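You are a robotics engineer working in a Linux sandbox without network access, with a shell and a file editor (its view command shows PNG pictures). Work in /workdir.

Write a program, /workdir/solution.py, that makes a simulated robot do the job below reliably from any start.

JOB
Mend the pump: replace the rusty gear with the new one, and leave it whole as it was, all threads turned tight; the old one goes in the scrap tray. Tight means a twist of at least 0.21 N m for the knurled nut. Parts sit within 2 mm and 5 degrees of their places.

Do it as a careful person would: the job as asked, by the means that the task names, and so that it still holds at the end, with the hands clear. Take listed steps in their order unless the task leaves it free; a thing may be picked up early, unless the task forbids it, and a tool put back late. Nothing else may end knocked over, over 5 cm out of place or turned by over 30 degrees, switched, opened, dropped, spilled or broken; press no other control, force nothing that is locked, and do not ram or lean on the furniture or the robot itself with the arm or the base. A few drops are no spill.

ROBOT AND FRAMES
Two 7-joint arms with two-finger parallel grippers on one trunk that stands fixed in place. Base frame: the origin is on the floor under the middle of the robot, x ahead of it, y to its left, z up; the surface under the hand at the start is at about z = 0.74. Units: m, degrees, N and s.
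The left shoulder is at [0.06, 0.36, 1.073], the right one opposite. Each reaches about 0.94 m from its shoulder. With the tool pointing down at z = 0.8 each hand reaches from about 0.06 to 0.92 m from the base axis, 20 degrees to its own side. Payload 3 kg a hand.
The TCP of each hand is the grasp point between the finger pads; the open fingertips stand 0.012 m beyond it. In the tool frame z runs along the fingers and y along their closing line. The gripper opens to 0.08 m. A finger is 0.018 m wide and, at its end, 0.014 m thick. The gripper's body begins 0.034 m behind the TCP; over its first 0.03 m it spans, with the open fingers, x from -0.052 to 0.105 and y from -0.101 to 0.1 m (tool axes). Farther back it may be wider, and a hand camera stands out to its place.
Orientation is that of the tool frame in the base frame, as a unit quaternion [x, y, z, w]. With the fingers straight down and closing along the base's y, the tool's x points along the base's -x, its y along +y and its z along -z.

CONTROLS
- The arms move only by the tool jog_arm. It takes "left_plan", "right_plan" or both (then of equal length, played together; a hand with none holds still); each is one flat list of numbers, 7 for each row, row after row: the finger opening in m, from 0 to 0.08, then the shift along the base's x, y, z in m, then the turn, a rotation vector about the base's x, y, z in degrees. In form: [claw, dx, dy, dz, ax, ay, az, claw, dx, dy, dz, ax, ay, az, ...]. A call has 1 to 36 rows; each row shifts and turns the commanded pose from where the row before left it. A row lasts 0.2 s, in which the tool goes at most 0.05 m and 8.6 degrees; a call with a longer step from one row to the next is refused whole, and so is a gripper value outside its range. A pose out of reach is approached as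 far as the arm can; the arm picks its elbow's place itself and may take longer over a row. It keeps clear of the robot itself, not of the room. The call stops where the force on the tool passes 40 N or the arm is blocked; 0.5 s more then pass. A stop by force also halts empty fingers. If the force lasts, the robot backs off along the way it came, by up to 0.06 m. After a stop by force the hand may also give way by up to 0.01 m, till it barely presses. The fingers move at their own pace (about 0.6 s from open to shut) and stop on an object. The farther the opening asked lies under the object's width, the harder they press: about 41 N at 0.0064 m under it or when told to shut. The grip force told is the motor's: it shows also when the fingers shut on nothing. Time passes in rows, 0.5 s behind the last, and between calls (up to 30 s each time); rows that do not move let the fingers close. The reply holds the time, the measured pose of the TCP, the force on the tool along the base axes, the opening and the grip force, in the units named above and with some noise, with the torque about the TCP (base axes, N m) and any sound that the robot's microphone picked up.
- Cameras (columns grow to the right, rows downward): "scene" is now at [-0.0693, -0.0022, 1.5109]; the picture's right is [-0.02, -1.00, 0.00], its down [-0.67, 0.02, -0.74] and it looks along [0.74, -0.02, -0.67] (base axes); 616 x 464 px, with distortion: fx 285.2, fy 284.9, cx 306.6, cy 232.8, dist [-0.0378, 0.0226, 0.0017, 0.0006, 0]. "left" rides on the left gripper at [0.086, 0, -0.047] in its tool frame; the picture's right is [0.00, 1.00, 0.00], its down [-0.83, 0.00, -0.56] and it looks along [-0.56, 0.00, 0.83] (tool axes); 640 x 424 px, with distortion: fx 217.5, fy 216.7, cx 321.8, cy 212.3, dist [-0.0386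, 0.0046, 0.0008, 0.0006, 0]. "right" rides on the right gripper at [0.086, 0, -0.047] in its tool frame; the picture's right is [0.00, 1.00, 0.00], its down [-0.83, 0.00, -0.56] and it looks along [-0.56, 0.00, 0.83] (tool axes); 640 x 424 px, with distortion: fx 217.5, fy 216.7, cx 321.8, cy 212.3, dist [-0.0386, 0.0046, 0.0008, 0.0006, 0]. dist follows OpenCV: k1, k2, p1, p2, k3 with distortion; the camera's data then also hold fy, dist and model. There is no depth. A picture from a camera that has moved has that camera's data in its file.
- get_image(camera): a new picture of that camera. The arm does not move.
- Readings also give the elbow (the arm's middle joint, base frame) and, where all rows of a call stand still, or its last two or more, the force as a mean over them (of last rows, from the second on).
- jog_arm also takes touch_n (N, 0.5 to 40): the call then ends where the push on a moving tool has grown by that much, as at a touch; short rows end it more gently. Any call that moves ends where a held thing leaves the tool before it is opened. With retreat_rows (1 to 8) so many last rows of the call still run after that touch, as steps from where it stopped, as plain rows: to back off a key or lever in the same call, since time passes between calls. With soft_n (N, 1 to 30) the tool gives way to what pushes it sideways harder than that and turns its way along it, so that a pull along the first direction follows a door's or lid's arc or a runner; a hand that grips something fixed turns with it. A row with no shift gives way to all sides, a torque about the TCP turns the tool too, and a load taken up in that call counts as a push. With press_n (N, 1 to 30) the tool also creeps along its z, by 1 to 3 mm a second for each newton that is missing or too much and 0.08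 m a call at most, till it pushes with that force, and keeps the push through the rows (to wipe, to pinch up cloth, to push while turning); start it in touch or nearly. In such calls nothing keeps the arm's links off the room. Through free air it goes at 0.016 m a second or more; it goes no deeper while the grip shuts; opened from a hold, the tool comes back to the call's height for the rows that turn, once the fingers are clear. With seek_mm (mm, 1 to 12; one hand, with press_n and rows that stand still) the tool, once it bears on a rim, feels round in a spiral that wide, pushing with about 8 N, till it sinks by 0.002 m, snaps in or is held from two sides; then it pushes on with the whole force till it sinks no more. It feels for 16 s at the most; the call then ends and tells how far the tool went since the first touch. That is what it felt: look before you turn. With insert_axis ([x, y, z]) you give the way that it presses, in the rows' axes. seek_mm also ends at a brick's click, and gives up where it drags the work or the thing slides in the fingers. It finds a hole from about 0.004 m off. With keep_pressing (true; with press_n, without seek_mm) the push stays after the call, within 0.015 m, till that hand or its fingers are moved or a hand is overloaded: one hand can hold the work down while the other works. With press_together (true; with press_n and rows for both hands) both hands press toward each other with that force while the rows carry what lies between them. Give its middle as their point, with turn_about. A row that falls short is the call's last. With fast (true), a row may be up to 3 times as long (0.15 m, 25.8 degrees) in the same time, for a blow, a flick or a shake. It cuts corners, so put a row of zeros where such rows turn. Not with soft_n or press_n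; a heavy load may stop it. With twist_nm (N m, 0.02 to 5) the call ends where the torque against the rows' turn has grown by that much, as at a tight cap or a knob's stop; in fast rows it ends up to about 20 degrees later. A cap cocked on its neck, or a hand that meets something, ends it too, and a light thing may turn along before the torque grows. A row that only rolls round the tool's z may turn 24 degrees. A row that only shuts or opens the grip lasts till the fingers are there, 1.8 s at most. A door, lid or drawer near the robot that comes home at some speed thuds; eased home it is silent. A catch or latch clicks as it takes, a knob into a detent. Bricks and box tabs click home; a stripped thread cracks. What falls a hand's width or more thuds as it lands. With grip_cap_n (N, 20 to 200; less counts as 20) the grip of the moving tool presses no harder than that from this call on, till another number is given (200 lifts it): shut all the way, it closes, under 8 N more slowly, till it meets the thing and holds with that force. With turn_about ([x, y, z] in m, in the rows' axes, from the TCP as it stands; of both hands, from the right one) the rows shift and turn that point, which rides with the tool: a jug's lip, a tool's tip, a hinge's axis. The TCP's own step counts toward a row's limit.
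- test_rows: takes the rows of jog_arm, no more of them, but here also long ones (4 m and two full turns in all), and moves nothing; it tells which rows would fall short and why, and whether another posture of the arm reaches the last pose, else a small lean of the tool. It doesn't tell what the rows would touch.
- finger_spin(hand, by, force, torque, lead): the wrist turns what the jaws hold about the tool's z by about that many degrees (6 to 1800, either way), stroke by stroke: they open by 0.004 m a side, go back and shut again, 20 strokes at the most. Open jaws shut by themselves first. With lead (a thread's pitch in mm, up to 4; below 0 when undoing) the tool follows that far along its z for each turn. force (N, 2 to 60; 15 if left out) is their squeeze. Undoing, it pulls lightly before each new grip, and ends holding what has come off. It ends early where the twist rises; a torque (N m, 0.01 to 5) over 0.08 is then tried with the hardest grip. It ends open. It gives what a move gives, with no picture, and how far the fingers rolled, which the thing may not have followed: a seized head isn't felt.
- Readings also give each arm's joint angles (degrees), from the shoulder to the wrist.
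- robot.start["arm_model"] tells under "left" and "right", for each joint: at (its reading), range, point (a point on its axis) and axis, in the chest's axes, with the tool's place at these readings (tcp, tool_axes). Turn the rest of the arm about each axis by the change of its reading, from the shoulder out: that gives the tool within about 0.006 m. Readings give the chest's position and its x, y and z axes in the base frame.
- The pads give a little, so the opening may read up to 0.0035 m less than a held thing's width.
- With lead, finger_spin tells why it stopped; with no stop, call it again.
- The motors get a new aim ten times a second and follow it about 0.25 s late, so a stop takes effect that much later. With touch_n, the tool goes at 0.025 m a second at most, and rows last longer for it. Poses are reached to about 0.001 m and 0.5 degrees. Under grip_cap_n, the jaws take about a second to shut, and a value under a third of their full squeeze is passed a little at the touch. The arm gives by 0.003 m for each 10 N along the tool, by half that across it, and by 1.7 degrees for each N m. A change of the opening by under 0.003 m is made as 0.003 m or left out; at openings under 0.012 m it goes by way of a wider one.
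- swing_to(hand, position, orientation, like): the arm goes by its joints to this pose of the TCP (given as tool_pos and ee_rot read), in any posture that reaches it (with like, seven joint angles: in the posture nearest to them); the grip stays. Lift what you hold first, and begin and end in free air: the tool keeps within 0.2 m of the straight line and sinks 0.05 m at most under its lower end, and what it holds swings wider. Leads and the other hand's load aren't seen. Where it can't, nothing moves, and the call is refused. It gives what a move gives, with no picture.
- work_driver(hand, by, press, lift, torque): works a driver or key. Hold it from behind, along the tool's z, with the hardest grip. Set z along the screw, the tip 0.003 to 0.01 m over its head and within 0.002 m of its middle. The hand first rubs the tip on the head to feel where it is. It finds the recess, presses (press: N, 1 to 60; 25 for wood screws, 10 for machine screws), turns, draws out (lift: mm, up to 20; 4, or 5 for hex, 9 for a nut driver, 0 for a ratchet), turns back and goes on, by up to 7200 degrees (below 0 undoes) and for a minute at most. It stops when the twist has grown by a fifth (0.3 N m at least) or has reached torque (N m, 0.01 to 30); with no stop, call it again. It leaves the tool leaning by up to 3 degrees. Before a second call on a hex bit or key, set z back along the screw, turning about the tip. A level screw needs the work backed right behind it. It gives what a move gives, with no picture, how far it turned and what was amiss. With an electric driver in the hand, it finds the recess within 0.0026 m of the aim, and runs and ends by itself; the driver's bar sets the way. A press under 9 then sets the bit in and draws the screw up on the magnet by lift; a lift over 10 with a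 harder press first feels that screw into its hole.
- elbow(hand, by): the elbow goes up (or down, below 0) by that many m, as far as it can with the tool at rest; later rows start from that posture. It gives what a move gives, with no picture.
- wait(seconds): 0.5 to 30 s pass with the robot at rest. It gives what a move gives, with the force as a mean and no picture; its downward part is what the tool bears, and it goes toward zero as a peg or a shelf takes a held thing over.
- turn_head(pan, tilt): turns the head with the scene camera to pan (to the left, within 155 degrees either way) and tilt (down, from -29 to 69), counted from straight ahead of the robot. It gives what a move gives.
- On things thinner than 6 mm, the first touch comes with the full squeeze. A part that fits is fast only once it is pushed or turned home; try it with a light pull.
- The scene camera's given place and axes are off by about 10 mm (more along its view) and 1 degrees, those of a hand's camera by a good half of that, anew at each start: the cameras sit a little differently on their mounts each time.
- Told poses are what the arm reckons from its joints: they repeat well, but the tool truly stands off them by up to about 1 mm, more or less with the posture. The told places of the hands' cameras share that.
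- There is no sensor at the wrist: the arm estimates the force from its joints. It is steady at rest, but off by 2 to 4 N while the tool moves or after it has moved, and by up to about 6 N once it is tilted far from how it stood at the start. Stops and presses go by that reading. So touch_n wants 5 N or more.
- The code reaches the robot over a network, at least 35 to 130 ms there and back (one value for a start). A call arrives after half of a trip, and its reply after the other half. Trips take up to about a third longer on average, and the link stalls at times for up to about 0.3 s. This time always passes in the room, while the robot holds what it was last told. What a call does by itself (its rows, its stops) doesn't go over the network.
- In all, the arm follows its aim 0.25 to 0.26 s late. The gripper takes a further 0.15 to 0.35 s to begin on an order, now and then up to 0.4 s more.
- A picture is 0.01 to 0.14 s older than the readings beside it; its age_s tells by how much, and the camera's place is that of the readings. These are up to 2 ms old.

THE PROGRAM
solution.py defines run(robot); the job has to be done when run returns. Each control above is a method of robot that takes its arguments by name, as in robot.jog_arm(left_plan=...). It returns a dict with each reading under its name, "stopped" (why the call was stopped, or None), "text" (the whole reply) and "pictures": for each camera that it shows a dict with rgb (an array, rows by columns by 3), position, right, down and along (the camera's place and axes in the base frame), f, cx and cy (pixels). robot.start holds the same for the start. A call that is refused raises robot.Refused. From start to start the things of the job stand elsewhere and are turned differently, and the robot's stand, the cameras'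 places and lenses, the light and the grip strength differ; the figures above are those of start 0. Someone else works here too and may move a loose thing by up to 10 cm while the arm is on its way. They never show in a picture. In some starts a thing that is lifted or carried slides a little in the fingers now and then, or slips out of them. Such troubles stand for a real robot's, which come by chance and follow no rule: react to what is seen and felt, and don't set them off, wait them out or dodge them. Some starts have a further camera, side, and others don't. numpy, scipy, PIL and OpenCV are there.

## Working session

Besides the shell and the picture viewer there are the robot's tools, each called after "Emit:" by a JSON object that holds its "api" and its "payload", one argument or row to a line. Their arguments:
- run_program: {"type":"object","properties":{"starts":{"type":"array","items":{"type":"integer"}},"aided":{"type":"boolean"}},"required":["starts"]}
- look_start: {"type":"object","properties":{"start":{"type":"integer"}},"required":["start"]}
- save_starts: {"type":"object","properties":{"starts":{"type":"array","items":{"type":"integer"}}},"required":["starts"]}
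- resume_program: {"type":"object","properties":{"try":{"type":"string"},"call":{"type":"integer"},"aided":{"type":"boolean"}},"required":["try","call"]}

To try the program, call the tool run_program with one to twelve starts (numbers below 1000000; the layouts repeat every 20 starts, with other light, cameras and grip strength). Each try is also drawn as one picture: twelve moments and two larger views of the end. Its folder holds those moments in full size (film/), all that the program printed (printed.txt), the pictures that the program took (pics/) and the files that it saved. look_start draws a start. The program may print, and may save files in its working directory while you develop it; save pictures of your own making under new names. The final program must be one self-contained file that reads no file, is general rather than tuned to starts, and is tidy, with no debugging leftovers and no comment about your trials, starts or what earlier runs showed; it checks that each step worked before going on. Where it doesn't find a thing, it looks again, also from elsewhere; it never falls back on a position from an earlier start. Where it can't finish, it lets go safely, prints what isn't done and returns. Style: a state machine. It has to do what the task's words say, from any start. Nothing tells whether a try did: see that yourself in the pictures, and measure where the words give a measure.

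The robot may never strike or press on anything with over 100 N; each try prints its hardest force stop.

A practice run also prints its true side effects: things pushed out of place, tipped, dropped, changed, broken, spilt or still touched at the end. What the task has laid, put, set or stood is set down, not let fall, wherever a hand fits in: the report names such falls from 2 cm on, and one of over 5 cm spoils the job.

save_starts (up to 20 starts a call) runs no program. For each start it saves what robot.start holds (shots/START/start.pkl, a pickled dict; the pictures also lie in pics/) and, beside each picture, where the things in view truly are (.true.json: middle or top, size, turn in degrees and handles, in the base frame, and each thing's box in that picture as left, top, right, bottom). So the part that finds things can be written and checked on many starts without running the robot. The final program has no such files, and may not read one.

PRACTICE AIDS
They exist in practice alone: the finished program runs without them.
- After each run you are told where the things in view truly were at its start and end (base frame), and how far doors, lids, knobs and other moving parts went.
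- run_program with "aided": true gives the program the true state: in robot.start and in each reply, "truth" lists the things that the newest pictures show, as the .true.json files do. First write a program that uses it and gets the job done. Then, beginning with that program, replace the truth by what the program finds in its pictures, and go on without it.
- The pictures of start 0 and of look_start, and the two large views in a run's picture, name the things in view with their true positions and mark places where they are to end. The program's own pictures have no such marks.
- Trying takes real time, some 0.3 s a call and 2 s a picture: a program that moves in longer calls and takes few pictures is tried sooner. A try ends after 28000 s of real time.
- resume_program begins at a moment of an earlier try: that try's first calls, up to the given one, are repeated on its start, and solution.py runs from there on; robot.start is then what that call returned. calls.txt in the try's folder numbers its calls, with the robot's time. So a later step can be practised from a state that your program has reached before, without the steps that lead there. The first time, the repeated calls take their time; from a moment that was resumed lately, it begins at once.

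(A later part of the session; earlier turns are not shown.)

```bash
cd /workdir && cat src/g_bench.py src/h_worker.py
```

```text
# ----------------------------------------------------------------------------
# What is known of the bench, and what can be done there
# ----------------------------------------------------------------------------

TABLE_Z = 0.74              # about; the pump's foot tells it exactly
SURE, DOUBTFUL, LIKELY, HINT = 0.5, 0.38, 0.3, 0.2     # degrees of likeness
MARGIN = 0.015              # the room that a travelling hand keeps


def pump_near(views, poses, reach):
    """The whole pump's likeliest pose near one of these."""
    found = best_fits(views, PUMP, poses, reach, [0.01, 0.01, 0.002, 0.01, 0.01, 4], count=3)
    return max(found, key=lambda pose: agreement(views, PUMP, pose))


def spot_pump(view):
    """The whole pump's pose from one view, or None."""
    middle = view.on_level(view.centre, TABLE_Z + 0.05)
    for point in spots([view], [view.hue_within(*TEAL)], middle, 0.6, 0.09, ())[:4]:
        poses = [shift(*at_height(point, TABLE_Z)) @ turn(z=yaw) for yaw in range(0, 360, 5)]
        pump = pump_near([view], poses, 0.04)
        if agreement([view], PUMP, pump) > LIKELY:
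            return pump
    return None


def calibrate(views, pump):
    """Fits a camera's mount and the pump's pose to views from several sides. Returns that pose."""
    mount, first = views[0].mount, views[0].mount.pose

    def moved(x):
        return nudged(pump, np.r_[x[6:9], 0, 0, x[9]])

    def scene(x):
        mount.pose = nudged(first, x)
        return [(view, PUMP, moved(x), view.hand) for view in views] + pads_in(views[0])

    spread = [0.003] * 3 + [0.7] * 3 + [0.005] * 3 + [2]
    found = moved(fit(scene, np.zeros(10), spread, (6, 5, 4, 3, 2, 1.5)))
    return max(found, found @ turn(z=180), key=lambda pose: agreement(
        views, SHAFT, pose @ shift(GEAR_X * MM, 0, GEAR_Z * MM), [(PUMP, pose)]))


def set_grey(view, pump):
    """Takes the table's hue in a camera from a ring round the pump."""
    ring = np.c_[np.r_[circle(0.13, corners=60), circle(0.15, corners=60)], np.zeros(120)]
    ring = carry(pump, ring)
    x, y = view.pixels(ring[view.sees(ring, [*view.hand, (PUMP, pump)])]).astype(int).T
    view.mount.grey = np.median(view.raw_hue[y, x], axis=0)


def nearest_views(views, point):
    """The three nearest views that have a point in sight."""
    views = [view for view in views if view.sees(point[None], view.hand)[0]]
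    return sorted(views, key=lambda view: norm(view.camera[:3, 3] - point))[:3]


class Obstacles:
    """Points on everything that a hand has to keep off."""

    def __init__(self, solids, table):
        self.solid_points = np.concatenate([carry(T, shape.skin) for shape, T in solids])
        self.points, self.level = np.r_[self.solid_points, table.bank], table.z

    @cached_property
    def plan_view(self):
        return cKDTree(self.solid_points[:, :2])

    def room_at(self, points):
        """How far each of the points is from the solids, seen from above."""
        return self.plan_view.query(points[:, :2])[0]

    def leave_room(self, parts, margin=0.0):
        if any(carry(T, shape.skin)[:, 2].min() < self.level + margin for shape, T, _ in parts):
            return False
        for shape, T, widened in parts:
            near = self.points[norm(self.points - T[:3, 3], axis=1) < shape.radius + 2 * (margin + widened)]
            if len(near) and shape.distances(carry(inverse(T), near), widened).min() < margin:
                return False
        return True


class Bench:
    """The pump, its parts and the things round it. A new bench has the pump whole."""

    def __init__(self, pump):
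        def seat(x, z):
            return pump @ shift(x * MM, 0, z * MM)

        self.pump, self.table = pump, TableMap(pump[:3, 3])
        self.drive = seat(GEAR_X, GEAR_Z) @ turn(z=180)
        self.rusty = Gear("rusty gear", RUST, seat(-GEAR_X, GEAR_Z) @ turn(z=180))
        self.new = Gear("new gear", STEEL, self.rusty.seat)
        self.new.pose = None
        self.plate = Flange("wear plate", PLATE, BRASS, 180, seat(0, PLATE_Z), 13.6, (0,))
        self.cover = Flange("cover", COVER, TEAL, 360, seat(0, COVER_Z), 15.5, (0, 180))
        self.nuts = [Nut("far nut", seat(-STUD_X, NUT_Z)), Nut("shaft-side nut", seat(STUD_X, NUT_Z))]
        self.tray, self.block = Thing("tray", TRAY, 110, RED, 180), Thing("block", BLOCK, 65, WOOD, 180)
        self.parts = [self.rusty, self.new, self.plate, self.cover, *self.nuts]
        self.things = [*self.parts, self.tray, self.block]
        # Parked in a row in front of the pump, no part has to be carried over another.
        for part, y in zip((self.plate, self.cover, *self.nuts), (0.09, -0.09, -0.23, -0.3)):
            part.berth = pump[:3, 3] + (-0.145, y, 0)

    def solids(self, without=None):
        return [(CASING, self.pump), (SHAFT, self.drive)] + [
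            (thing.shape, thing.pose) for thing in self.things
            if thing is not without and thing.pose is not None]

    def obstacles(self, without=None):
        return Obstacles(self.solids(without), self.table)

    def is_done(self, part):
        if part is self.rusty:
            if self.tray.pose is None:
                return False
            return bool((abs(carry(inverse(self.tray.pose), part.middle)) < (0.068, 0.053, 0.04)).all())
        return part.seated and (part not in self.nuts or part.tight)

    # Finding things

    def leads(self, thing, views):
        """Points on the table at which the views show something like the thing."""
        level = self.pump[:3, 3] + thing.shape.middle[2] * UP
        found = spots(views, [thing.mask(view) for view in views], level, 0.6, thing.size,
                      self.solids(thing))
        return [p for p in found if self.table.room_at(circle(thing.size, *p[:2])).max() > 0.01]

    def levels_at(self, point, without):
        """A point on each of the levels that a thing may lie on near this point, the nearest first."""
        tops = [(self.table.z, 0.0)]
        for shape, T in [(BODY, self.pump), (BASE, self.pump), *self.solids(without)[2:]]:
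            skin = carry(T, shape.skin)
            top = skin[:, 2].min() + 4 * MM if shape is TRAY else np.quantile(skin[:, 2], 0.75)
            if shape not in (GEAR, NUT):
                tops.append((top, norm((skin - point)[:, :2], axis=1).min()))
        tops = sorted((gap > 5 * MM, -z) for z, gap in tops if gap < 0.025)
        return [at_height(point, -z) for _, z in tops[:3]]

    def guesses(self, thing, views, point):
        """Sets of poses that a thing near this point may have, and how far they may be off."""
        if thing.pose is not None and norm((thing.middle - point)[:2]) < 0.02:
            yield thing.spun(thing.pose), 0.008
        if thing.seat is not None and norm((thing.seat[:3, 3] - point)[:2]) < 0.03:
            yield [pose @ shift(z=z * MM) for pose in thing.spun(thing.seat) for z in range(0, 36, 2)], 0.004
        points = self.levels_at(point, thing)
        for level in points:
            yield thing.rest_poses(level), 0.015 + thing.size / 3
        yield from thing.tumbled(views, points, self.pump)

    def is_possible(self, thing, pose):
        """Whether a thing can be at a pose: not sunk in the table, nor where its twin is."""
        return (carry(pose, thing.shape.skin)[:, 2].min() > self.table.z - 3 * MM
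                and not any(shape is thing.shape and distance(T, pose) < 0.012
                            for shape, T in self.solids(thing)))

    def identify(self, thing, views, point):
        """The likeliest pose of a thing near a point in the views, with its likeness."""
        blockers, best, found = self.solids(thing), 0, None
        for poses, reach in self.guesses(thing, views, point):
            for pose in best_fits(views, thing.shape, poses, reach, [0.004, 0.004, 0.003, 3, 3, 6], blockers):
                likeness = thing.likeness(views, pose, blockers)
                if likeness > best and self.is_possible(thing, pose):
                    best, found = likeness, pose
            if best > SURE:
                break
        return found, best

    def note(self, thing, pose):
        """Takes note of a thing's pose; if that is all but flat on the table, as exactly so."""
        if thing.pose is not None and thing.period == 180 and twist_between(pose, thing.pose) > 90:
            pose = pose @ turn(z=180)
        if tilt_of(pose) < 2.5 and abs(pose[2, 3] - self.table.z) < 2 * MM:
            pose = thing.lying(at_height(carry(pose, thing.shape.middle), self.table.z), bearing(pose[:3, 0]))
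        thing.pose = pose

    def confirm(self, thing, view):
        """Checks in one view that a thing is still where it was found, and refines its place."""
        blockers, spread = self.solids(thing), [0.004, 0.004, 1e-5, 0.01, 0.01, 3]
        pose = best_fits([view], thing.shape, [thing.pose], 0.006, spread, blockers)[0]
        there = thing.likeness([view], pose, blockers) > LIKELY
        if there:
            thing.pose = pose
        return there

    def error_in(self, view):
        """How far the tool truly stood off its pose in a view, by where the casing shows."""
        if norm(view.camera[:3, 3] - self.pump[:3, 3]) < 0.26:
            blockers = self.solids()[1:]
            shown = refined([view], CASING, self.pump, [MM] * 3 + [0.01] * 3, blockers)
            length = Trace(view, CASING, shown, [*view.hand, *blockers]).weights.sum()
            if length > 450 and agreement([view], CASING, shown, blockers) > DOUBTFUL:
                return (self.pump - shown)[:3, 3]
        return np.zeros(3)

    def read_teeth(self, view, blockers):
        """Turns the new gear's seat so that its teeth go between the drive gear's."""
        blockers = [(CASING, self.pump), *blockers]
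        drive = best_fits([view], DRIVE_GEAR, self.new.spun(self.drive), 0.0015,
                          [0.001, 0.001, 1e-5, 0.01, 0.01, 5], blockers)[0]
        if agreement([view], DRIVE_GEAR, drive, blockers) > LIKELY:
            turned = wrapped(bearing(drive[:3, 0]) - bearing(self.drive[:3, 0]), TOOTH)
            self.drive, self.new.seat = self.drive @ turn(z=turned), self.new.seat @ turn(z=-turned)

    def viewpoint(self, hand, point, earlier, lowest, without):
        """A tool pose from which the camera sees a point well, from a side that is new."""
        inward = at_height(hand.shoulder - point, 0)
        options = []
        for back in (0, 0.04, 0.08, 0.13, 0.2):
            for height in lowest + np.array([0, 0.03, 0.07, 0.12, 0.2]):
                position = point + back * inward / norm(inward) + height * UP
                for yaw in hand.yaws(position, 25):
                    tool = stance(position, yaw)
                    camera = tool @ hand.mount.pose
                    ray = point - camera[:3, 3]
                    apart = min([40] + [angle_between(ray, point - v.camera[:3, 3]) for v in earlier])
                    aside = max(angle_between(ray, camera[:3, 2]) - 20, 0)
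                    roll = abs(yaw - hand.yaw_of(hand.aim))
                    options.append((300 * norm(ray) + aside - apart + roll / 25, tool, camera[:3, 3]))
        obstacles, solids = self.obstacles(), self.solids(without)
        for _, tool, eye in sorted(options, key=lambda option: option[0]):
            if hand.reaches(tool) and obstacles.leave_room(hand.parts(tool, OPEN), MARGIN):
                if not any(shape.hides(carry(inverse(T), point[None]), carry(inverse(T), eye))[0]
                           for shape, T in solids):
                    return tool
        return None

    # Places and grasps

    def are_free(self, points, obstacles, radius=0.0):
        """Which of the points have bare table and no solid round them."""
        return ((self.table.room_at(points) > radius + 0.02)
                & (obstacles.room_at(points) > radius + 0.04))

    def parking(self, thing, hands):
        """Free points on the table within reach of the hands, the best first."""
        points = self.table.cells[::3, ::3].reshape(-1, 3)
        for hand in hands:
            points = points[abs(norm((points - hand.shoulder)[:, :2], axis=1) - 0.54) < 0.19]
        points = points[self.are_free(points, self.obstacles(thing), thing.size / 2)]
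        if thing is not self.new and self.new.pose is not None:
            points = points[norm(points - self.new.middle, axis=1) > thing.shape.radius + 0.09]
        best, chosen = thing.middle if thing.berth is None else thing.berth, []
        for point in points[np.argsort(norm(points - best, axis=1))]:
            if len(chosen) < 14 and all(norm(point - other) > 0.035 for other in chosen):
                chosen.append(point)
        return chosen

    def in_tray(self):
        return [carry(self.tray.pose, np.array([x, y, 4]) * MM)
                for x, y in ((0, 0), (30, 0), (-30, 0), (30, 18), (-30, 18), (30, -18), (-30, -18))]

    @staticmethod
    def landing(hand, grip, opening, choices, yaw, obstacles):
        """The first pose out of sets of choices to which a hand with this grip can take a thing."""
        for poses in choices:
            options = [(pose, pose @ inverse(grip)) for pose in poses]
            for pose, tool in sorted(options, key=lambda option: abs(hand.yaw_of(option[1]) - yaw)):
                if hand.reaches(tool) and obstacles.leave_room(hand.parts(tool, opening)):
                    return pose
        return None
# ----------------------------------------------------------------------------
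# The two hands at the bench: one works, the other waits aside
# ----------------------------------------------------------------------------

HIGH = TABLE_Z + 0.32       # a hand at this height passes over everything


class Worker:
    """Travels and looks. `hands` has the hand that is nearer to the pump first."""

    def __init__(self, robot):
        self.hands = [Hand(robot, name) for name in ("right", "left")]
        self.hand = self.hands[0]
        self.bench, self.measured = None, False

    def parts(self, tool):
        """The working hand's solids at a pose, with what it holds."""
        hand = self.hand
        if hand.load is None:
            return hand.parts(tool, hand.claw)
        return [*hand.parts(tool, hand.gap), (hand.load.shape, tool @ hand.grip, 0)]

    def above(self, tool, obstacles=None):
        """The lowest pose over this one at which the hand has room to travel."""
        obstacles = obstacles or self.bench.obstacles(self.hand.load)
        if obstacles.leave_room(self.parts(tool), MARGIN):
            return tool
        low, high = tool[2, 3], max(tool[2, 3], HIGH)
        while high - low > 2 * MM:
            z = (low + high) / 2
            roomy = obstacles.leave_room(self.parts(level_with(tool, z)), MARGIN)
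            low, high = (low, z) if roomy else (z, high)
        return level_with(tool, high)

    def travel(self, target):
        """Takes the hand to a pose, over what is in the way. A load is carried low and slowly."""
        hand, obstacles = self.hand, self.bench.obstacles(self.hand.load)
        step = 0.03 if hand.load is None else 0.018
        way = [hand.aim, *hand.way(hand.aim, target, step)]
        if hand.load is not None:
            way[1:-1] = [level_with(pose, obstacles.level) for pose in way[1:-1]]
        heights = np.array([self.above(pose, obstacles)[2, 3] for pose in way])
        rows = np.arange(len(way))
        heights = (heights - step * np.maximum(abs(rows - rows[:, None]) - 1, 0)).max(1)
        way = [level_with(pose, z) for pose, z in zip(way, heights)]
        hand.go_along([*hand.way(hand.aim, way[0], step), *way, *hand.way(way[-1], target, step), target])

    def look(self):
        """A view from where the working hand is. It sets the hand right by the pump, if that shows."""
        hand, view = self.hand, self.hand.look()
        if hand.load is not None:
            hand.load.pose = view.tool @ hand.grip
        if self.measured:
            hand.correct(self.bench.error_in(view), [view])
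        return view

    def stand_aside(self, hand):
        """Takes an empty hand up and out to its own side."""
        aside = at_height(hand.shoulder + (0.33, math.copysign(0.2, hand.shoulder[1]), 0), HIGH)
        start = hand.aim
        if norm(start[:3, 3] - aside) > 0.01:
            inward = 0.12 * (aside - start[:3, 3]) / norm(aside - start[:3, 3])
            hand.move(shift(z=0.08) @ start, raised_to(shift(*inward) @ start, HIGH), stance(aside, 0))

    def take_over(self, hand):
        for other in self.hands:
            if other is not hand:
                self.stand_aside(other)
        self.hand = hand

    def look_at(self, point, count, lowest=0.09, without=None, earlier=()):
        """Views of a point from new sides; fewer, if there is no room for them."""
        self.hand.claw, views = OPEN, []
        for _ in range(count):
            tool = self.bench.viewpoint(self.hand, point, [*earlier, *views], lowest, without)
            if tool is not None:
                self.travel(tool)
                views.append(self.look())
        return views

    def study(self, point, lowest, without, earlier=()):
        """Two views of a point, by the other hand if the point is far from this one."""
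        def span(hand):
            return norm((point - hand.shoulder)[:2])

        if span(self.hand) > 0.82:
            self.take_over(min(self.hands, key=span))
        return self.look_at(point, 2, lowest, without, earlier)

    def first_views(self):
        """Views from where the hands stand, and then from high up all over the table."""
        views = [hand.look() for hand in self.hands]
        for view in views:
            mount_by_pads(view)
            view.mount.grey = np.median(view.raw_hue, axis=(0, 1))
        yield from views
        for hand in self.hands:
            self.take_over(hand)
            for x, y, yaw in ((0.45, 0.3, 0), (0.55, 0.1, 0), (0.55, 0.4, 0), (0.6, 0.2, 90), (0.6, 0.2, -90)):
                hand.go(raised_to(hand.aim, HIGH), stance((x, math.copysign(y, hand.shoulder[1]), HIGH), yaw))
                yield hand.look()

    def measure(self):
        """Measures the pump, both cameras and the table. Returns the views that it took."""
        pumps, views, self.measured = {}, {}, False
        for hand in reversed(self.hands):
            self.take_over(hand)
            pump = self.bench.pump
            own_side = pump[:3, 3] + (0, math.copysign(0.14, hand.shoulder[1]), 0)
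            wide = self.look_at(own_side, 1, HIGH - TABLE_Z - 0.02)
            close = self.look_at(pump[:3, 3] + 0.115 * UP, 3, 0.05)
            if len(close) == 3:
                pump = calibrate(close, pump_near(close, [pump @ turn(z=a) for a in range(-4, 5, 2)], 0.02))
            if len(close) < 3 or agreement(close, PUMP, pump) < LIKELY:
                raise Trouble("the pump does not show from close by")
            pumps[hand] = pump
            set_grey(close[0], pumps[hand])
            views[hand] = wide + close
        self.bench, self.measured = Bench(pumps[self.hand]), True
        for hand in self.hands:
            hand.correct((self.bench.pump - pumps[hand])[:3, 3], views[hand])
        return sum(views.values(), [])

    def lookouts(self):
        """Points from over which the whole table can be searched."""
        middle = self.bench.pump[:3, 3]
        return [middle + (x, y, 0.02) for y in (-0.14, 0.14, -0.38, 0.38) for x in (-0.12, 0.12)]

    def follow_lead(self, thing, point):
        """Looks for a thing near a point, and once more if in doubt. Returns if found, and the views."""
        bench = self.bench
        views = self.study(point, 0.08, thing)
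        pose, likeness = bench.identify(thing, views, point) if views else (None, 0)
        if HINT < likeness < SURE:
            point = carry(pose, thing.shape.middle)
            views += self.study(point, 0.08, thing, views)
            pose, likeness = bench.identify(thing, views[-3:], point)
        if likeness > DOUBTFUL:
            bench.note(thing, pose)
            for view in views:
                bench.table.add(view, bench.solids())
        return likeness > DOUBTFUL, views

    def find(self, thing, leads):
        """Finds a thing by the leads, then by what shows near them, then all over the table."""
        bench, lookouts, visited = self.bench, self.lookouts(), []
        while (leads or lookouts) and len(visited) < 12:
            if leads:
                point = leads.pop(0)
                found, views = self.follow_lead(thing, point)
                if found:
                    return
                visited.append(point)
            else:
                point = lookouts.pop(0)
                views = self.study(point, 0.16, thing)
            if views:
                leads += [p for p in bench.leads(thing, views) if norm((p - point)[:2]) < 0.25][:2]
            leads = [p for p in leads if all(norm((p - q)[:2]) > 0.015 for q in visited)]
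        raise Trouble(f"the {thing.name} is not to be found")

    def look_at_load(self):
        """Measures how the load sits in the fingers now. Returns the view."""
        hand, thing = self.hand, self.hand.load
        view, blockers = self.look(), self.bench.solids(thing)

        def fitted(grips, reach, tilt):
            poses, axes = [view.tool @ grip for grip in grips], view.tool[:3, (0, 2)].T
            pose = search([view], thing.shape, poses, reach, axes, blockers)[0][1]
            pose = refined([view], thing.shape, pose, [MM, 0.5 * MM, MM, 0.1, tilt, 2], blockers, view.tool)
            return thing.likeness([view], pose, blockers), pose

        likeness, pose = fitted([hand.grip], 0.002, 0.05)
        slid = [turn(y=a) @ grip for a in (0, -4, 4, -9, 9, -15, 15, -22, 22, -30, 30)
                for grip in thing.spun(hand.grip)]
        other_likeness, other = fitted(slid, 0.015, 4)
        if other_likeness > likeness + 0.08:
            likeness, pose = other_likeness, other
        if likeness < LIKELY:
            raise Trouble(f"the {thing.name} does not show in the fingers")
        hand.grip, thing.pose = inverse(view.tool) @ pose, pose
        return view
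```

```bash
cd /workdir && cat src/i_job.py dbg.py build.sh lg.sh t_id.py
```

```text
# ----------------------------------------------------------------------------
# The job, as a state machine
# ----------------------------------------------------------------------------

MOST_TROUBLES, MOST_ERRANDS = 14, 32
SNUG, TIGHT = 0.25, 0.4     # twists (N m) that end the running down and the tightening of a nut
NUDGES = ((0, 0, 0), (0, 0, 0), (0, 0, 4), (0, 0, -4),      # mm, mm and degrees, try after try
          (0.7, 0, 0), (-0.7, 0, 0), (0, 0.7, 0), (0, -0.7, 0))


class State(Enum):
    FIND_PUMP = auto()
    SURVEY = auto()
    CHOOSE = auto()
    LOCATE = auto()
    PLAN = auto()
    GRASP = auto()
    UNSCREW = auto()
    LIFT = auto()
    CARRY = auto()
    LOWER = auto()
    SCREW = auto()
    TIGHTEN = auto()
    RELEASE = auto()
    RECOVER = auto()
    PUT_DOWN = auto()
    CLEAR = auto()
    END = auto()


class Goal(Enum):
    SEAT = "its seat"
    TRAY = "the tray"
    TABLE = "the table"


class Job(Worker):
    """Each state is the method of its name, which returns the next state.

    An errand takes one part to one goal: CHOOSE, LOCATE, PLAN, GRASP, (UNSCREW,) LIFT, CARRY,
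    LOWER, (SCREW, TIGHTEN,) RELEASE, LOCATE. Trouble in any state leads to RECOVER.
    """

    def __init__(self, robot):
        super().__init__(robot)
        self.refusal = robot.Refused
        self.surveyed = False
        self.troubles = self.errands = self.misses = 0
        self.seen = set()               # the things that were found since anything was touched
        self.part = self.goal = self.grasp_used = self.target = None
        self.points, self.tilt = [], 0  # where and how the part may be set down
        self.giving_up_load = False

    def run(self):
        state = State.FIND_PUMP
        while state is not State.END:
            try:
                state = getattr(self, state.name.lower())()
            except (Trouble, self.refusal) as trouble:
                print(f"Trouble in {state.name}: {trouble}")
                self.troubles += 1
                state = State.END if state is State.CLEAR else State.RECOVER
        self.report()

    def report(self):
        if not self.surveyed:
            print("Not done: the pump could not be measured, and nothing was touched.")
            return
        undone = [part.name for part in self.bench.parts if not self.bench.is_done(part)]
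        if undone:
            print("Not done: not in place, or not tight:", ", ".join(undone))
        else:
            print("Done: the new gear is in, the pump is whole and tight, the rusty gear is in the tray.")

    # Getting to know the bench

    def find_pump(self):
        for view in self.first_views():
            pump = spot_pump(view)
            if pump is not None:
                self.hands.sort(key=lambda hand: norm(pump[:3, 3] - hand.shoulder))
                self.bench = Bench(pump)
                set_grey(view, pump)
                self.bench.table.add(view, self.bench.solids())
                return State.SURVEY
        return State.CLEAR

    def survey(self):
        views, bench = self.measure(), self.bench
        for view in views:
            bench.table.add(view, bench.solids())
        for thing in (bench.tray, bench.block):
            for point in bench.leads(thing, views)[:3]:
                pose, likeness = bench.identify(thing, nearest_views(views, point), point)
                if likeness > LIKELY:
                    bench.note(thing, pose)
                    break
        bench.table = TableMap(bench.pump[:3, 3])
        for view in views:
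            bench.table.add(view, bench.solids())
        self.find(bench.new, bench.leads(bench.new, views)[:3])
        self.surveyed = True
        return State.CHOOSE

    def choose(self):
        """Takes the first part that isn't where it belongs, or what has to come off before it."""
        bench = self.bench
        undone = [part for part in bench.parts if not bench.is_done(part)]
        if not undone or self.errands >= MOST_ERRANDS:
            return State.CLEAR
        part = undone[0]
        covered = part not in bench.nuts and (part.on_pump or part is not bench.rusty)
        over = [other for other in bench.parts[bench.parts.index(part) + 1:] if covered and other.on_pump]
        if over:
            self.part, self.goal = over[-1], Goal.TABLE
        else:
            self.part, self.goal = part, Goal.TRAY if part is bench.rusty else Goal.SEAT
        if self.goal is Goal.TRAY and bench.tray.pose is None:
            self.find(bench.tray, [])
        return State.PLAN if self.part in self.seen else State.LOCATE

    def locate(self):
        self.find(self.part, [self.part.middle])
        self.seen.add(self.part)
        return State.CHOOSE

    # Planning an errand

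    def choices(self, grip, obstacles):
        """The sets of poses that the part may be taken to with a grip, the best set first."""
        part = self.part
        if self.goal is Goal.SEAT:
            return [part.alike(part.entry)] if part.may_enter(grip) else []
        return ([pose for pose in part.set_poses(point, self.tilt, grip)
                 if self.goal is Goal.TRAY
                 or self.bench.are_free(carry(pose, part.shape.skin[::3]), obstacles).all()]
                for point in self.points)

    def landing(self, hand, tool, grip, obstacles):
        """The pose to take the part to from a tool pose, or None."""
        screwing = self.goal is Goal.SEAT and self.part in self.bench.nuts
        yaw = 360 if screwing else hand.yaw_of(tool)
        choices = self.choices(grip, obstacles)
        return self.bench.landing(hand, grip, self.grasp_used.opening, choices, yaw, obstacles)

    def stages(self):
        """The goal, and then ways to bring the part into a better position on the table."""
        bench, part = self.bench, self.part
        tilts = [tilt for tilt in part.rests if tilt < tilt_of(part.pose) + 15]
        if self.goal is Goal.SEAT:
            yield Goal.SEAT, [], 0
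        if self.goal is Goal.TRAY:
            yield from ((Goal.TRAY, bench.in_tray(), tilt) for tilt in tilts)
        hands = self.hands if part is bench.rusty else self.hands[:1]
        points = bench.parking(part, self.hands if self.goal is not Goal.TABLE else hands)
        yield from ((Goal.TABLE, points or bench.parking(part, hands), tilt) for tilt in tilts)

    def plan(self):
        """Finds a hand and a grasp that take the part to its goal, or a stage nearer to it."""
        part = self.part
        before, after = self.bench.obstacles(), self.bench.obstacles(part)
        for self.goal, self.points, self.tilt in list(self.stages()):
            for hand in self.hands:
                def cost(grasp):
                    return grasp.drawback + abs(hand.yaw_of(part.pose @ grasp.tool) - hand.yaw_of(hand.aim)) / 20

                for self.grasp_used in sorted(part.grasps(), key=cost):
                    if self.will_do(hand, before, after):
                        self.errands += 1
                        print(f"The {hand.name} hand takes the {part.name} to {self.goal.value}.")
                        return State.GRASP
        raise Trouble(f"no hand can take the {part.name} as it lies")

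    def will_do(self, hand, before, after):
        grasp = self.grasp_used
        pick = self.part.pose @ grasp.tool
        if not (hand.reaches(pick) and before.leave_room(hand.parts(pick, grasp.opening))):
            return False
        landing = self.landing(hand, pick, inverse(grasp.tool), after)
        if landing is None:
            return False
        self.take_over(hand)
        return hand.can_pass(pick, landing @ grasp.tool)

    # Taking, carrying and putting

    def grasp(self):
        hand, part, grasp = self.hand, self.part, self.grasp_used
        hand.claw = grasp.opening
        self.travel(self.above(part.pose @ grasp.tool))
        self.seen.clear()
        if not self.bench.confirm(part, self.look()):
            print(f"The {part.name} is no longer where it was.")
            self.errands -= 0.5
            return State.LOCATE
        if part in self.bench.nuts and part.on_pump:
            part.pose = part.upright_on_stud()
        tool = part.pose @ grasp.tool
        hand.go(raised_to(tool, hand.aim[2, 3]))
        hand.move(tool, step=0.004, touch_n=8)
        if distance(hand.pose, tool) > 2.5 * MM:
            raise Trouble(f"the fingers met something on the way to the {part.name}")
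        hand.go(tool)
        hand.settle()
        self.close_on_part()
        if part in self.bench.nuts and part.on_pump:
            return State.SCREW if self.goal is Goal.SEAT and not part.jammed else State.UNSCREW
        miss = (inverse(hand.pose) @ tool)[:3, 3]
        hand.load, hand.grip = part, shift(x=miss[0], z=miss[2]) @ inverse(grasp.tool)
        return State.LIFT

    def close_on_part(self):
        self.hand.set_fingers(self.grasp_used.width - 0.5 * MM, 0.0)
        if not -4.5 * MM < self.hand.gap - self.grasp_used.width < 2.5 * MM:
            raise Trouble(f"the fingers shut to {self.hand.gap / MM:.1f} mm on the {self.part.name}")

    def check_hold(self):
        if self.hand.gap < self.grasp_used.width - 6 * MM:
            raise Trouble(f"the {self.part.name} slipped out of the fingers")

    def lift(self):
        self.misses = 0
        self.hand.go(self.above(self.hand.aim), step=0.008)
        self.check_hold()
        return State.CARRY

    def tool_at_goal(self):
        """The tool pose in which the load gets to its goal, a little aside after a miss."""
        hand = self.hand
        self.target = self.landing(hand, hand.aim, hand.grip, self.bench.obstacles(self.part))
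        if self.target is None:
            raise Trouble(f"the {self.part.name} cannot be put in {self.goal.value} as it is held")
        x, y, spin = NUDGES[self.misses]
        spin *= self.part is self.bench.new
        return nudged(self.target, np.array([x * MM, y * MM, 0, 0, 0, spin])) @ inverse(hand.grip)

    def carry(self):
        bench = self.bench
        self.travel(self.above(self.tool_at_goal()))
        self.check_hold()
        view = self.look_at_load()
        if self.goal is Goal.SEAT and self.part is bench.new:
            bench.read_teeth(view, [(GEAR, bench.new.pose)])
        if self.goal is Goal.TRAY and not bench.confirm(bench.tray, view):
            bench.tray.pose = None
            raise Trouble("the tray is no longer where it was")
        return State.LOWER

    def lower(self):
        """Lowers the load till it touches, and looks whether it is then where it should be."""
        hand, part = self.hand, self.part
        tool = self.tool_at_goal()
        self.travel(self.above(tool))
        if self.goal is Goal.SEAT:
            hand.settle()
        hand.move(shift(z=-2 * MM) @ tool, step=0.002, touch_n=6)
        for _ in range(3):
            if self.goal is Goal.SEAT and 1.2 * MM < (hand.pose - tool)[2, 3] < part.lead_in:
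                hand.move(level_with(hand.aim, tool[2, 3] - 2 * MM), step=0.002, touch_n=10)
        self.check_hold()
        self.look_at_load()
        height = (part.pose - self.target)[2, 3]
        if self.goal is not Goal.SEAT:
            if height > 4 * MM:
                raise Trouble(f"the {part.name} met something above {self.goal.value}")
            return State.RELEASE
        if part in self.bench.nuts and part.matches(part.pose, self.target):
            return State.SCREW
        if part not in self.bench.nuts and part.on_pump and height < 5 * MM:
            return State.RELEASE
        self.misses += 1
        print(f"The {part.name} stops {height / MM:.1f} mm above its place.")
        if self.misses == len(NUDGES):
            raise Trouble(f"the {part.name} does not go in")
        hand.go(self.above(hand.aim), step=0.008)
        return State.LOWER

    def release(self):
        hand = self.hand
        hand.let_go(self.grasp_used.opening)
        self.giving_up_load = False
        hand.claw = OPEN
        clear = self.above(hand.aim)
        hand.claw = self.grasp_used.opening
        hand.go(clear, step=0.015)
        return State.LOCATE

    # The nuts

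    def nut_grip(self, yaw):
        """The tool pose on the nut's head at a yaw."""
        return stance(self.part.pose[:3, 3] + self.grasp_used.tool[2, 3] * UP, yaw)

    def stroke_ends(self):
        """The least and the greatest yaw at which the fingers have room to open round the nut."""
        hand, obstacles = self.hand, self.bench.obstacles(self.part)
        head = self.part.seat[:3, 3] + self.grasp_used.tool[2, 3] * UP
        yaws = [yaw for yaw in hand.yaws(head, 5)
                if obstacles.leave_room(hand.parts(stance(head, yaw), self.grasp_used.opening))]
        if len(yaws) < 20:
            raise Trouble(f"there is no room to turn the {self.part.name}")
        return yaws[0], yaws[-1]

    def wind(self, yaw, **manner):
        """Turns the gripped nut till the tool has a yaw, going along with the thread.

        Returns whether it got there without a stop.
        """
        hand, nut = self.hand, self.part

        def rise(to):
            return max((to - start) / 360 * PITCH, min((nut.seat - nut.pose)[2, 3], 0))

        start = hand.yaw_of(hand.aim)
        free = hand.move(stance(at_height(nut.seat[:3, 3], hand.aim[2, 3] + rise(yaw)), yaw), **manner)
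        nut.pose = shift(z=rise(hand.yaw_of(hand.aim))) @ nut.pose
        return free

    def regrip(self, yaw):
        """Takes the nut anew at a yaw; the open fingers go back above the drive shaft."""
        hand, over = self.hand, shift(z=10 * MM)
        hand.let_go(self.grasp_used.opening)
        hand.go(over @ self.nut_grip(hand.yaw_of(hand.aim)), over @ self.nut_grip(yaw), self.nut_grip(yaw),
                step=0.015, swing=22)
        hand.settle()
        self.close_on_part()

    def comes_off(self):
        """Pulls lightly at the gripped nut."""
        hand = self.hand
        start = hand.aim
        hand.move(shift(z=7 * MM) @ start, step=0.0015, touch_n=8)
        if hand.pose[2, 3] > start[2, 3] + 3.5 * MM:
            return True
        hand.move(start)
        return False

    def unscrew(self):
        hand, nut = self.hand, self.part
        least, greatest = self.stroke_ends()
        nut.tight = False
        for _ in range(14):
            if not self.wind(greatest, swing=22):
                raise Trouble(f"the {nut.name} does not turn")
            if (nut.pose - nut.entry)[2, 3] > -1.5 * PITCH and self.comes_off():
                hand.load, hand.grip = nut, inverse(self.grasp_used.tool)
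                nut.jammed = False
                return State.LIFT
            nut.pose = shift(z=min((nut.entry - nut.pose)[2, 3], 0)) @ nut.pose
            self.regrip(least)
        raise Trouble(f"the {nut.name} does not come off")

    def screw(self):
        """Runs the nut down, slowly over the last turns, till it is snug."""
        nut = self.part
        least, greatest = self.stroke_ends()
        nut.pose, early_stops = nut.upright_on_stud(), 0
        for _ in range(14):
            if (nut.pose - nut.seat)[2, 3] > 1.7 * PITCH:
                stopped = not self.wind(least, swing=22, twist_nm=TIGHT)
            else:
                stopped = not self.wind(least, swing=7, twist_nm=SNUG)
            self.regrip(greatest)
            if stopped and (nut.pose - nut.seat)[2, 3] < PITCH:
                return State.TIGHTEN
            early_stops += stopped
            if early_stops > 3:
                break
        nut.jammed = True
        raise Trouble(f"the {nut.name} does not run down")

    def tighten(self):
        """Turns the nut slowly against its seat, till from a new grip it hardly gives any more."""
        hand, greatest = self.hand, self.stroke_ends()[1]
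        for check in (False, True, True, True):
            start = hand.yaw_of(hand.aim)
            stopped = not self.wind(start - 120, swing=2, twist_nm=TIGHT)
            if check and stopped and start - hand.yaw_of(hand.aim) < 30:
                self.part.tight = True
                return State.RELEASE
            self.regrip(greatest)
        raise Trouble(f"the {self.part.name} does not get tight")

    # When things go wrong, and at the end

    def recover(self):
        hand, bench = self.hand, self.bench
        self.seen.clear()
        hand.aim = hand.pose
        if hand.load is not None:
            self.part.pose = hand.pose @ hand.grip
            if hand.gap < self.grasp_used.width - 6 * MM:
                hand.load, below = None, bench.levels_at(self.part.middle, self.part)[0]
                self.part.pose = level_with(self.part.pose, min(below[2], self.part.pose[2, 3]))
            elif self.giving_up_load or self.troubles >= MOST_TROUBLES:
                return State.PUT_DOWN
            else:
                self.giving_up_load = True
                self.goal, self.points, self.tilt = Goal.TABLE, bench.parking(self.part, self.hands[:1])[1:], 0
                return State.LIFT
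        if self.troubles >= MOST_TROUBLES:
            return State.CLEAR
        if not self.surveyed:
            return State.FIND_PUMP
        return State.RELEASE if hand.claw < OPEN else State.CHOOSE

    def put_down(self):
        """Sets the load on a free spot by touch alone, or where it is if the hand cannot leave."""
        hand = self.hand
        try:
            for point in self.bench.parking(self.part, [hand])[:1]:
                self.travel(self.above(shift(*at_height(point - self.part.middle, 0)) @ hand.aim))
        except Trouble as trouble:
            print(f"Trouble in PUT_DOWN: {trouble}")
        hand.move(placed(hand.aim, at_height(hand.aim[:3, 3], self.bench.table.z)), step=0.003, touch_n=6)
        self.part.pose = hand.pose @ hand.grip
        return State.RELEASE

    def clear(self):
        if self.hand.claw == 0:
            self.hand.set_fingers(self.grasp_used.opening)
        self.take_over(None)
        return State.END


def run(robot):
    Job(robot).run()


# ======================= development only =======================
import time as _time, pickle as _pickle, traceback as _tb
np.set_printoptions(precision=1,suppress=True,linewidth=220)
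_LOG=open('log.txt','w',buffering=1); _J=[None]; _T0=_time.time(); _TRUTH={}; _N=[0]; _print=print
def log(*a):
    t=max(h.readings['time'] for h in _J[0].hands) if _J[0] else 0
    _print(f'{t:6.1f}',*a,file=_LOG)
def print(*a):
    _print(*a); log('>>',*a)
def _p(T):
    return f'({T[0,3]*1e3:.1f},{T[1,3]*1e3:.1f},{T[2,3]*1e3:.1f}) tilt {tilt_of(T):.1f} yaw {bearing(T[:3,0]):.1f}'
def _t(h,T):
    return f'({T[0,3]*1e3:.1f},{T[1,3]*1e3:.1f},{T[2,3]*1e3:.1f}) yaw {h.yaw_of(T):.1f} lean {lean_of(T)}'
def _truth(thing):
    key={'cover':'pump cover','tray':'scrap tray','block':'gear block'}.get(thing.name,'knurled nut' if 'nut' in thing.name else thing.name)
    c=[t for t in _TRUTH.get('now',[]) if t['name']==key and 'centre' in t]
    if not c or thing.pose is None: return ''
    t=min(c,key=lambda t:norm(np.array(t['centre'])-thing.middle))
    return f" | truth-est {(np.array(t['centre'])-thing.middle)*1e3} tilt {t['tilt']} yaw {t['yaw']}"
def _wrap(cls,name,after):
    f=getattr(cls,name)
    def g(self,*a,**k):
        t=_time.process_time(); r=f(self,*a,**k); after(self,r,_time.process_time()-t,*a,**k); return r
    setattr(cls,name,g)
def _state(name):
    f=getattr(Job,name)
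    def g(self):
        _J[0]=self; log('==',name.upper(),self.part.name if self.part else '',self.goal.name if self.goal else '',f'real {_time.time()-_T0:.0f} cpu {_time.process_time():.0f} call {_N[0]}')
        return f(self)
    setattr(Job,name,g)
for _s in State:
    if _s is not State.END: _state(_s.name.lower())
_jog0=Hand.jog
def _jog(h,rows,**k):
    try: return _jog0(h,rows,**k)
    finally:
        snd=[x for x in h.readings['text'].split('\n') if 'sound' in x.lower() or 'heard' in x.lower()]; st=h.readings['stopped']
        log('   jog',h.name[0],len(rows),k or '',_t(h,h.pose),'gap',round(h.gap*1e3,1),'F',np.array(h.reading('contact_force')),'err',(h.pose-h.aim)[:3,3]*1e3,'elb',round(h.reading('elbow')[2],2),'STOP '+st[:110] if st else '',*snd)
Hand.jog=_jog
_wrap(Hand,'can_pass',lambda h,r,dt,*p:log('   can_pass',h.name,r,*[_t(h,T) for T in p]))
_SC=[]
_wrap(Thing,'likeness',lambda s,r,dt,views,pose,bl:_SC.append(f'{r:.2f}@{tilt_of(pose):.0f}'))
def _sc():
    s=' '.join(sorted(_SC)[::-1][:3] if len(_SC)>3 else _SC); _SC.clear(); return s
def _ident(b,r,dt,th,views,pt):
    old=th.pose; th.pose=r[0]; _META.setdefault('identify',[]).append((th.name,[v.n for v in views],pt,old))
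    log('  identify',th.name,f'{r[1]:.2f}','near',pt*1e3,_p(th.pose) if r[1] else '',_sc(),f'{dt:.1f}s',_truth(th), f'seat-miss {(th.pose-th.seat)[:3,3]*1e3}' if r[1] and th.seat is not None and th.on_pump else ''); th.pose=old
_wrap(Bench,'identify',_ident)
_wrap(Bench,'confirm',lambda b,r,dt,th,v:log('  confirm',th.name,r,_p(th.pose),_sc(),_truth(th)))
_wrap(Bench,'read_teeth',lambda b,r,dt,*a:log('  teeth',bearing(b.drive[:3,0])))
_wrap(Bench,'error_in',lambda b,r,dt,v:r.any() and log('   anchor',r*1e3))
_wrap(Bench,'leads',lambda b,r,dt,th,v:log('  leads',th.name,*[p[:2]*1e3 for p in r[:6]],f'{dt:.1f}s'))
_wrap(Worker,'measure',lambda w,r,dt:log('  pump',_p(w.bench.pump),*[(h.name,(h.mount.pose-h.mount.told)[:3,3]*1e3,h.offset*1e3,h.mount.grey*100) for h in w.hands]))
_lal=Worker.look_at_load
def _look_at_load(self):
    g=self.hand.grip
    try: return _lal(self)
    finally:
        n=self.hand.grip; log('  load',self.hand.load.name,'grip change',(n-g)[:3,3]*1e3,rotation_vector(n@inverse(g)),_p(self.hand.load.pose),_sc(),_truth(self.hand.load), 'target-miss',(self.hand.load.pose-self.target)[:3,3]*1e3)
Worker.look_at_load=_look_at_load
class _R:
    def __init__(s,r): s._r=r; s.start=r.start; s.Refused=r.Refused
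    def __getattr__(s,n):
        def f(**k):
            _N[0]+=1; r=getattr(s._r,n)(**k)
            if 'truth' in r: _TRUTH['now']=r['truth']
            if n=='get_image': log('   pic',_N[0],k['camera'])
            if n=='test_rows' and 'fall short' in r['text']: log('   ',r['text'][:200].replace('\n',' '))
            return r
        return f
def _look(h,v,dt):
    v.n=_N[0]
    _META[_N[0]]=dict(told=v.tool,gap=v.gap,mount=v.mount.pose,mtold=v.mount.told,grey=v.mount.grey,hand=h.name,grip=h.grip,
        things={t.name:t.pose for t in _J[0].bench.things} if _J[0].bench else None,pump=_J[0].bench.pump if _J[0].bench else None)
    _META[_N[0]]['truth']=_TRUTH.get('now'); _META[_N[0]]['load']=h.load and h.load.name
    _pickle.dump(_META,open('meta.pkl','wb'))
_META={}; _wrap(Hand,'look',_look)
DROP=0.0
_rng=np.random.default_rng(); _ga=Hand.go_along; _INCARRY=[0]; _DROPS=[0]
def _go_along(h,path):
    if _INCARRY[0] and h.load is not None and _DROPS[0]<7 and _rng.random()<DROP:
        _DROPS[0]+=1; k=_rng.integers(2,max(3,len(path)-3)); path=path[:k+4]; rows=h.rows(path); h.aim=path[-1]
        for r in rows[k:]: r[0]=min(OPEN,h.gap+0.008)
        log('DROP',h.load.name,_p(path[k]@h.grip)); h.jog(rows); h.jog([[0.0]+[0]*6]); raise Trouble('dropped for a test')
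    return _ga(h,path)
Hand.go_along=_go_along
_carry=Job.carry
def _c(self):
    _INCARRY[0]=1
    try: return _carry(self)
    finally: _INCARRY[0]=0
Job.carry=_c
def run(robot):
    try: Job(_R(robot)).run()
    except Exception: log(_tb.format_exc()); raise
#!/bin/bash
# build.sh [dbg]
cd /workdir
python3 - "$1" <<'P'
import glob,sys
s='\n\n'.join(open(f).read().rstrip('\n')+'\n' for f in sorted(glob.glob('src/*.py')))
if sys.argv[1]: s+=open('dbg.py').read()
compile(s,'s','exec'); open('solution.py','w').write(s); print(len(s.split('\n')),'lines')
P
#!/bin/bash
# lg.sh run pattern n [all]
f=$(ls -d runs/$1*|head -1)/log.txt
awk -v p="$2" '$0~p{f=1} f' $f | if [ -z "$4" ]; then grep -v ' jog \| pic '; else grep -v ' pic '; fi | sed 's/real.*call/call/; s/the force on the tool changed by as much.*/TOUCH/; s/stopped in row/row/; s/(right hand): //; s/  */ /g' | cut -c1-220 | head -$3
# t_id.py run thing n1,n2,.. [x,y,z mm]
from dev import *
np.set_printoptions(precision=1,suppress=True,linewidth=190)
r=sys.argv[1]; M=run_meta(r); ims=[]
for arg in sys.argv[3:]:
    ns,_,pt=arg.partition('@'); ns=[int(n) for n in ns.split(',')]
    V=[run_view(r,n,M) for n in ns]; b=run_bench(V[-1]); th=[t for t in b.things if sys.argv[2] in t.name][0]
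    if pt: pt=np.array([float(x) for x in pt.split(',')])*MM
    else:
        c=[x for x in IDS[r] if x[1]==ns]; pt=c[0][2] if c else b.leads(th,V)[0]
    t=time.time(); pose,l=b.identify(th,V,pt); print(ns,pt*1e3,round(l,2),pose is not None and (carry(pose,th.shape.middle)*1e3,round(tilt_of(pose),1)),round(time.time()-t,1),'s')
    for v in V[:2]:
        c=v.pixels(pt[None])[0]; im=overlay(v,[(th.shape,pose,[*v.hand,*b.solids(th)])] if pose is not None else [],scale=2,crop=False,rot=False)
        x0=int(np.clip(c[0]*2-320,0,640)); y0=int(np.clip(c[1]*2-240,0,848-480)); ims.append(cv2.rotate(im[y0:y0+480,x0:x0+640],cv2.ROTATE_180))
ims=[cv2.resize(i,(480,360),interpolation=cv2.INTER_AREA) for i in ims]
while len(ims)%4 and len(ims)>2: ims.append(0*ims[0])
cv2.imwrite('/tmp/v.png',np.vstack([np.hstack(ims[i:i+4]) for i in range(0,len(ims),4)]))
```

```bash
cd /workdir && ./build.sh dbg && ls runs | tail -20 && timeout 500 python3 t_id.py 014 plate 543,545@629.5,-98.9,800 549,553@526,-103,744 571,575@526,-103,744 597,601@526,-103,744
```

```text
2061 lines
010_start3
010_start5
011_start2
012_start1
012_start11
012_start13
012_start2
012_start6
012_start7
013_start2
014_start2
015_start3
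015_start4
015_start5
015_start9
016_start4
016_start9
017_start11
017_start4
017_start6
[543, 545] [629.5 -98.9 800. ] 0.76 (array([ 549.9, -109.6,  773.3]), 25.5) 4.9 s
[549, 553] [ 526. -103.  744.] 0.79 (array([ 549.9, -111.1,  774.7]), 26.3) 5.1 s
[571, 575] [ 526. -103.  744.] 0.83 (array([ 549.7, -110.1,  774.3]), 25.7) 6.0 s
[597, 601] [ 526. -103.  744.] 0.82 (array([ 549.7, -109.9,  774.3]), 25.5) 3.6 s
```

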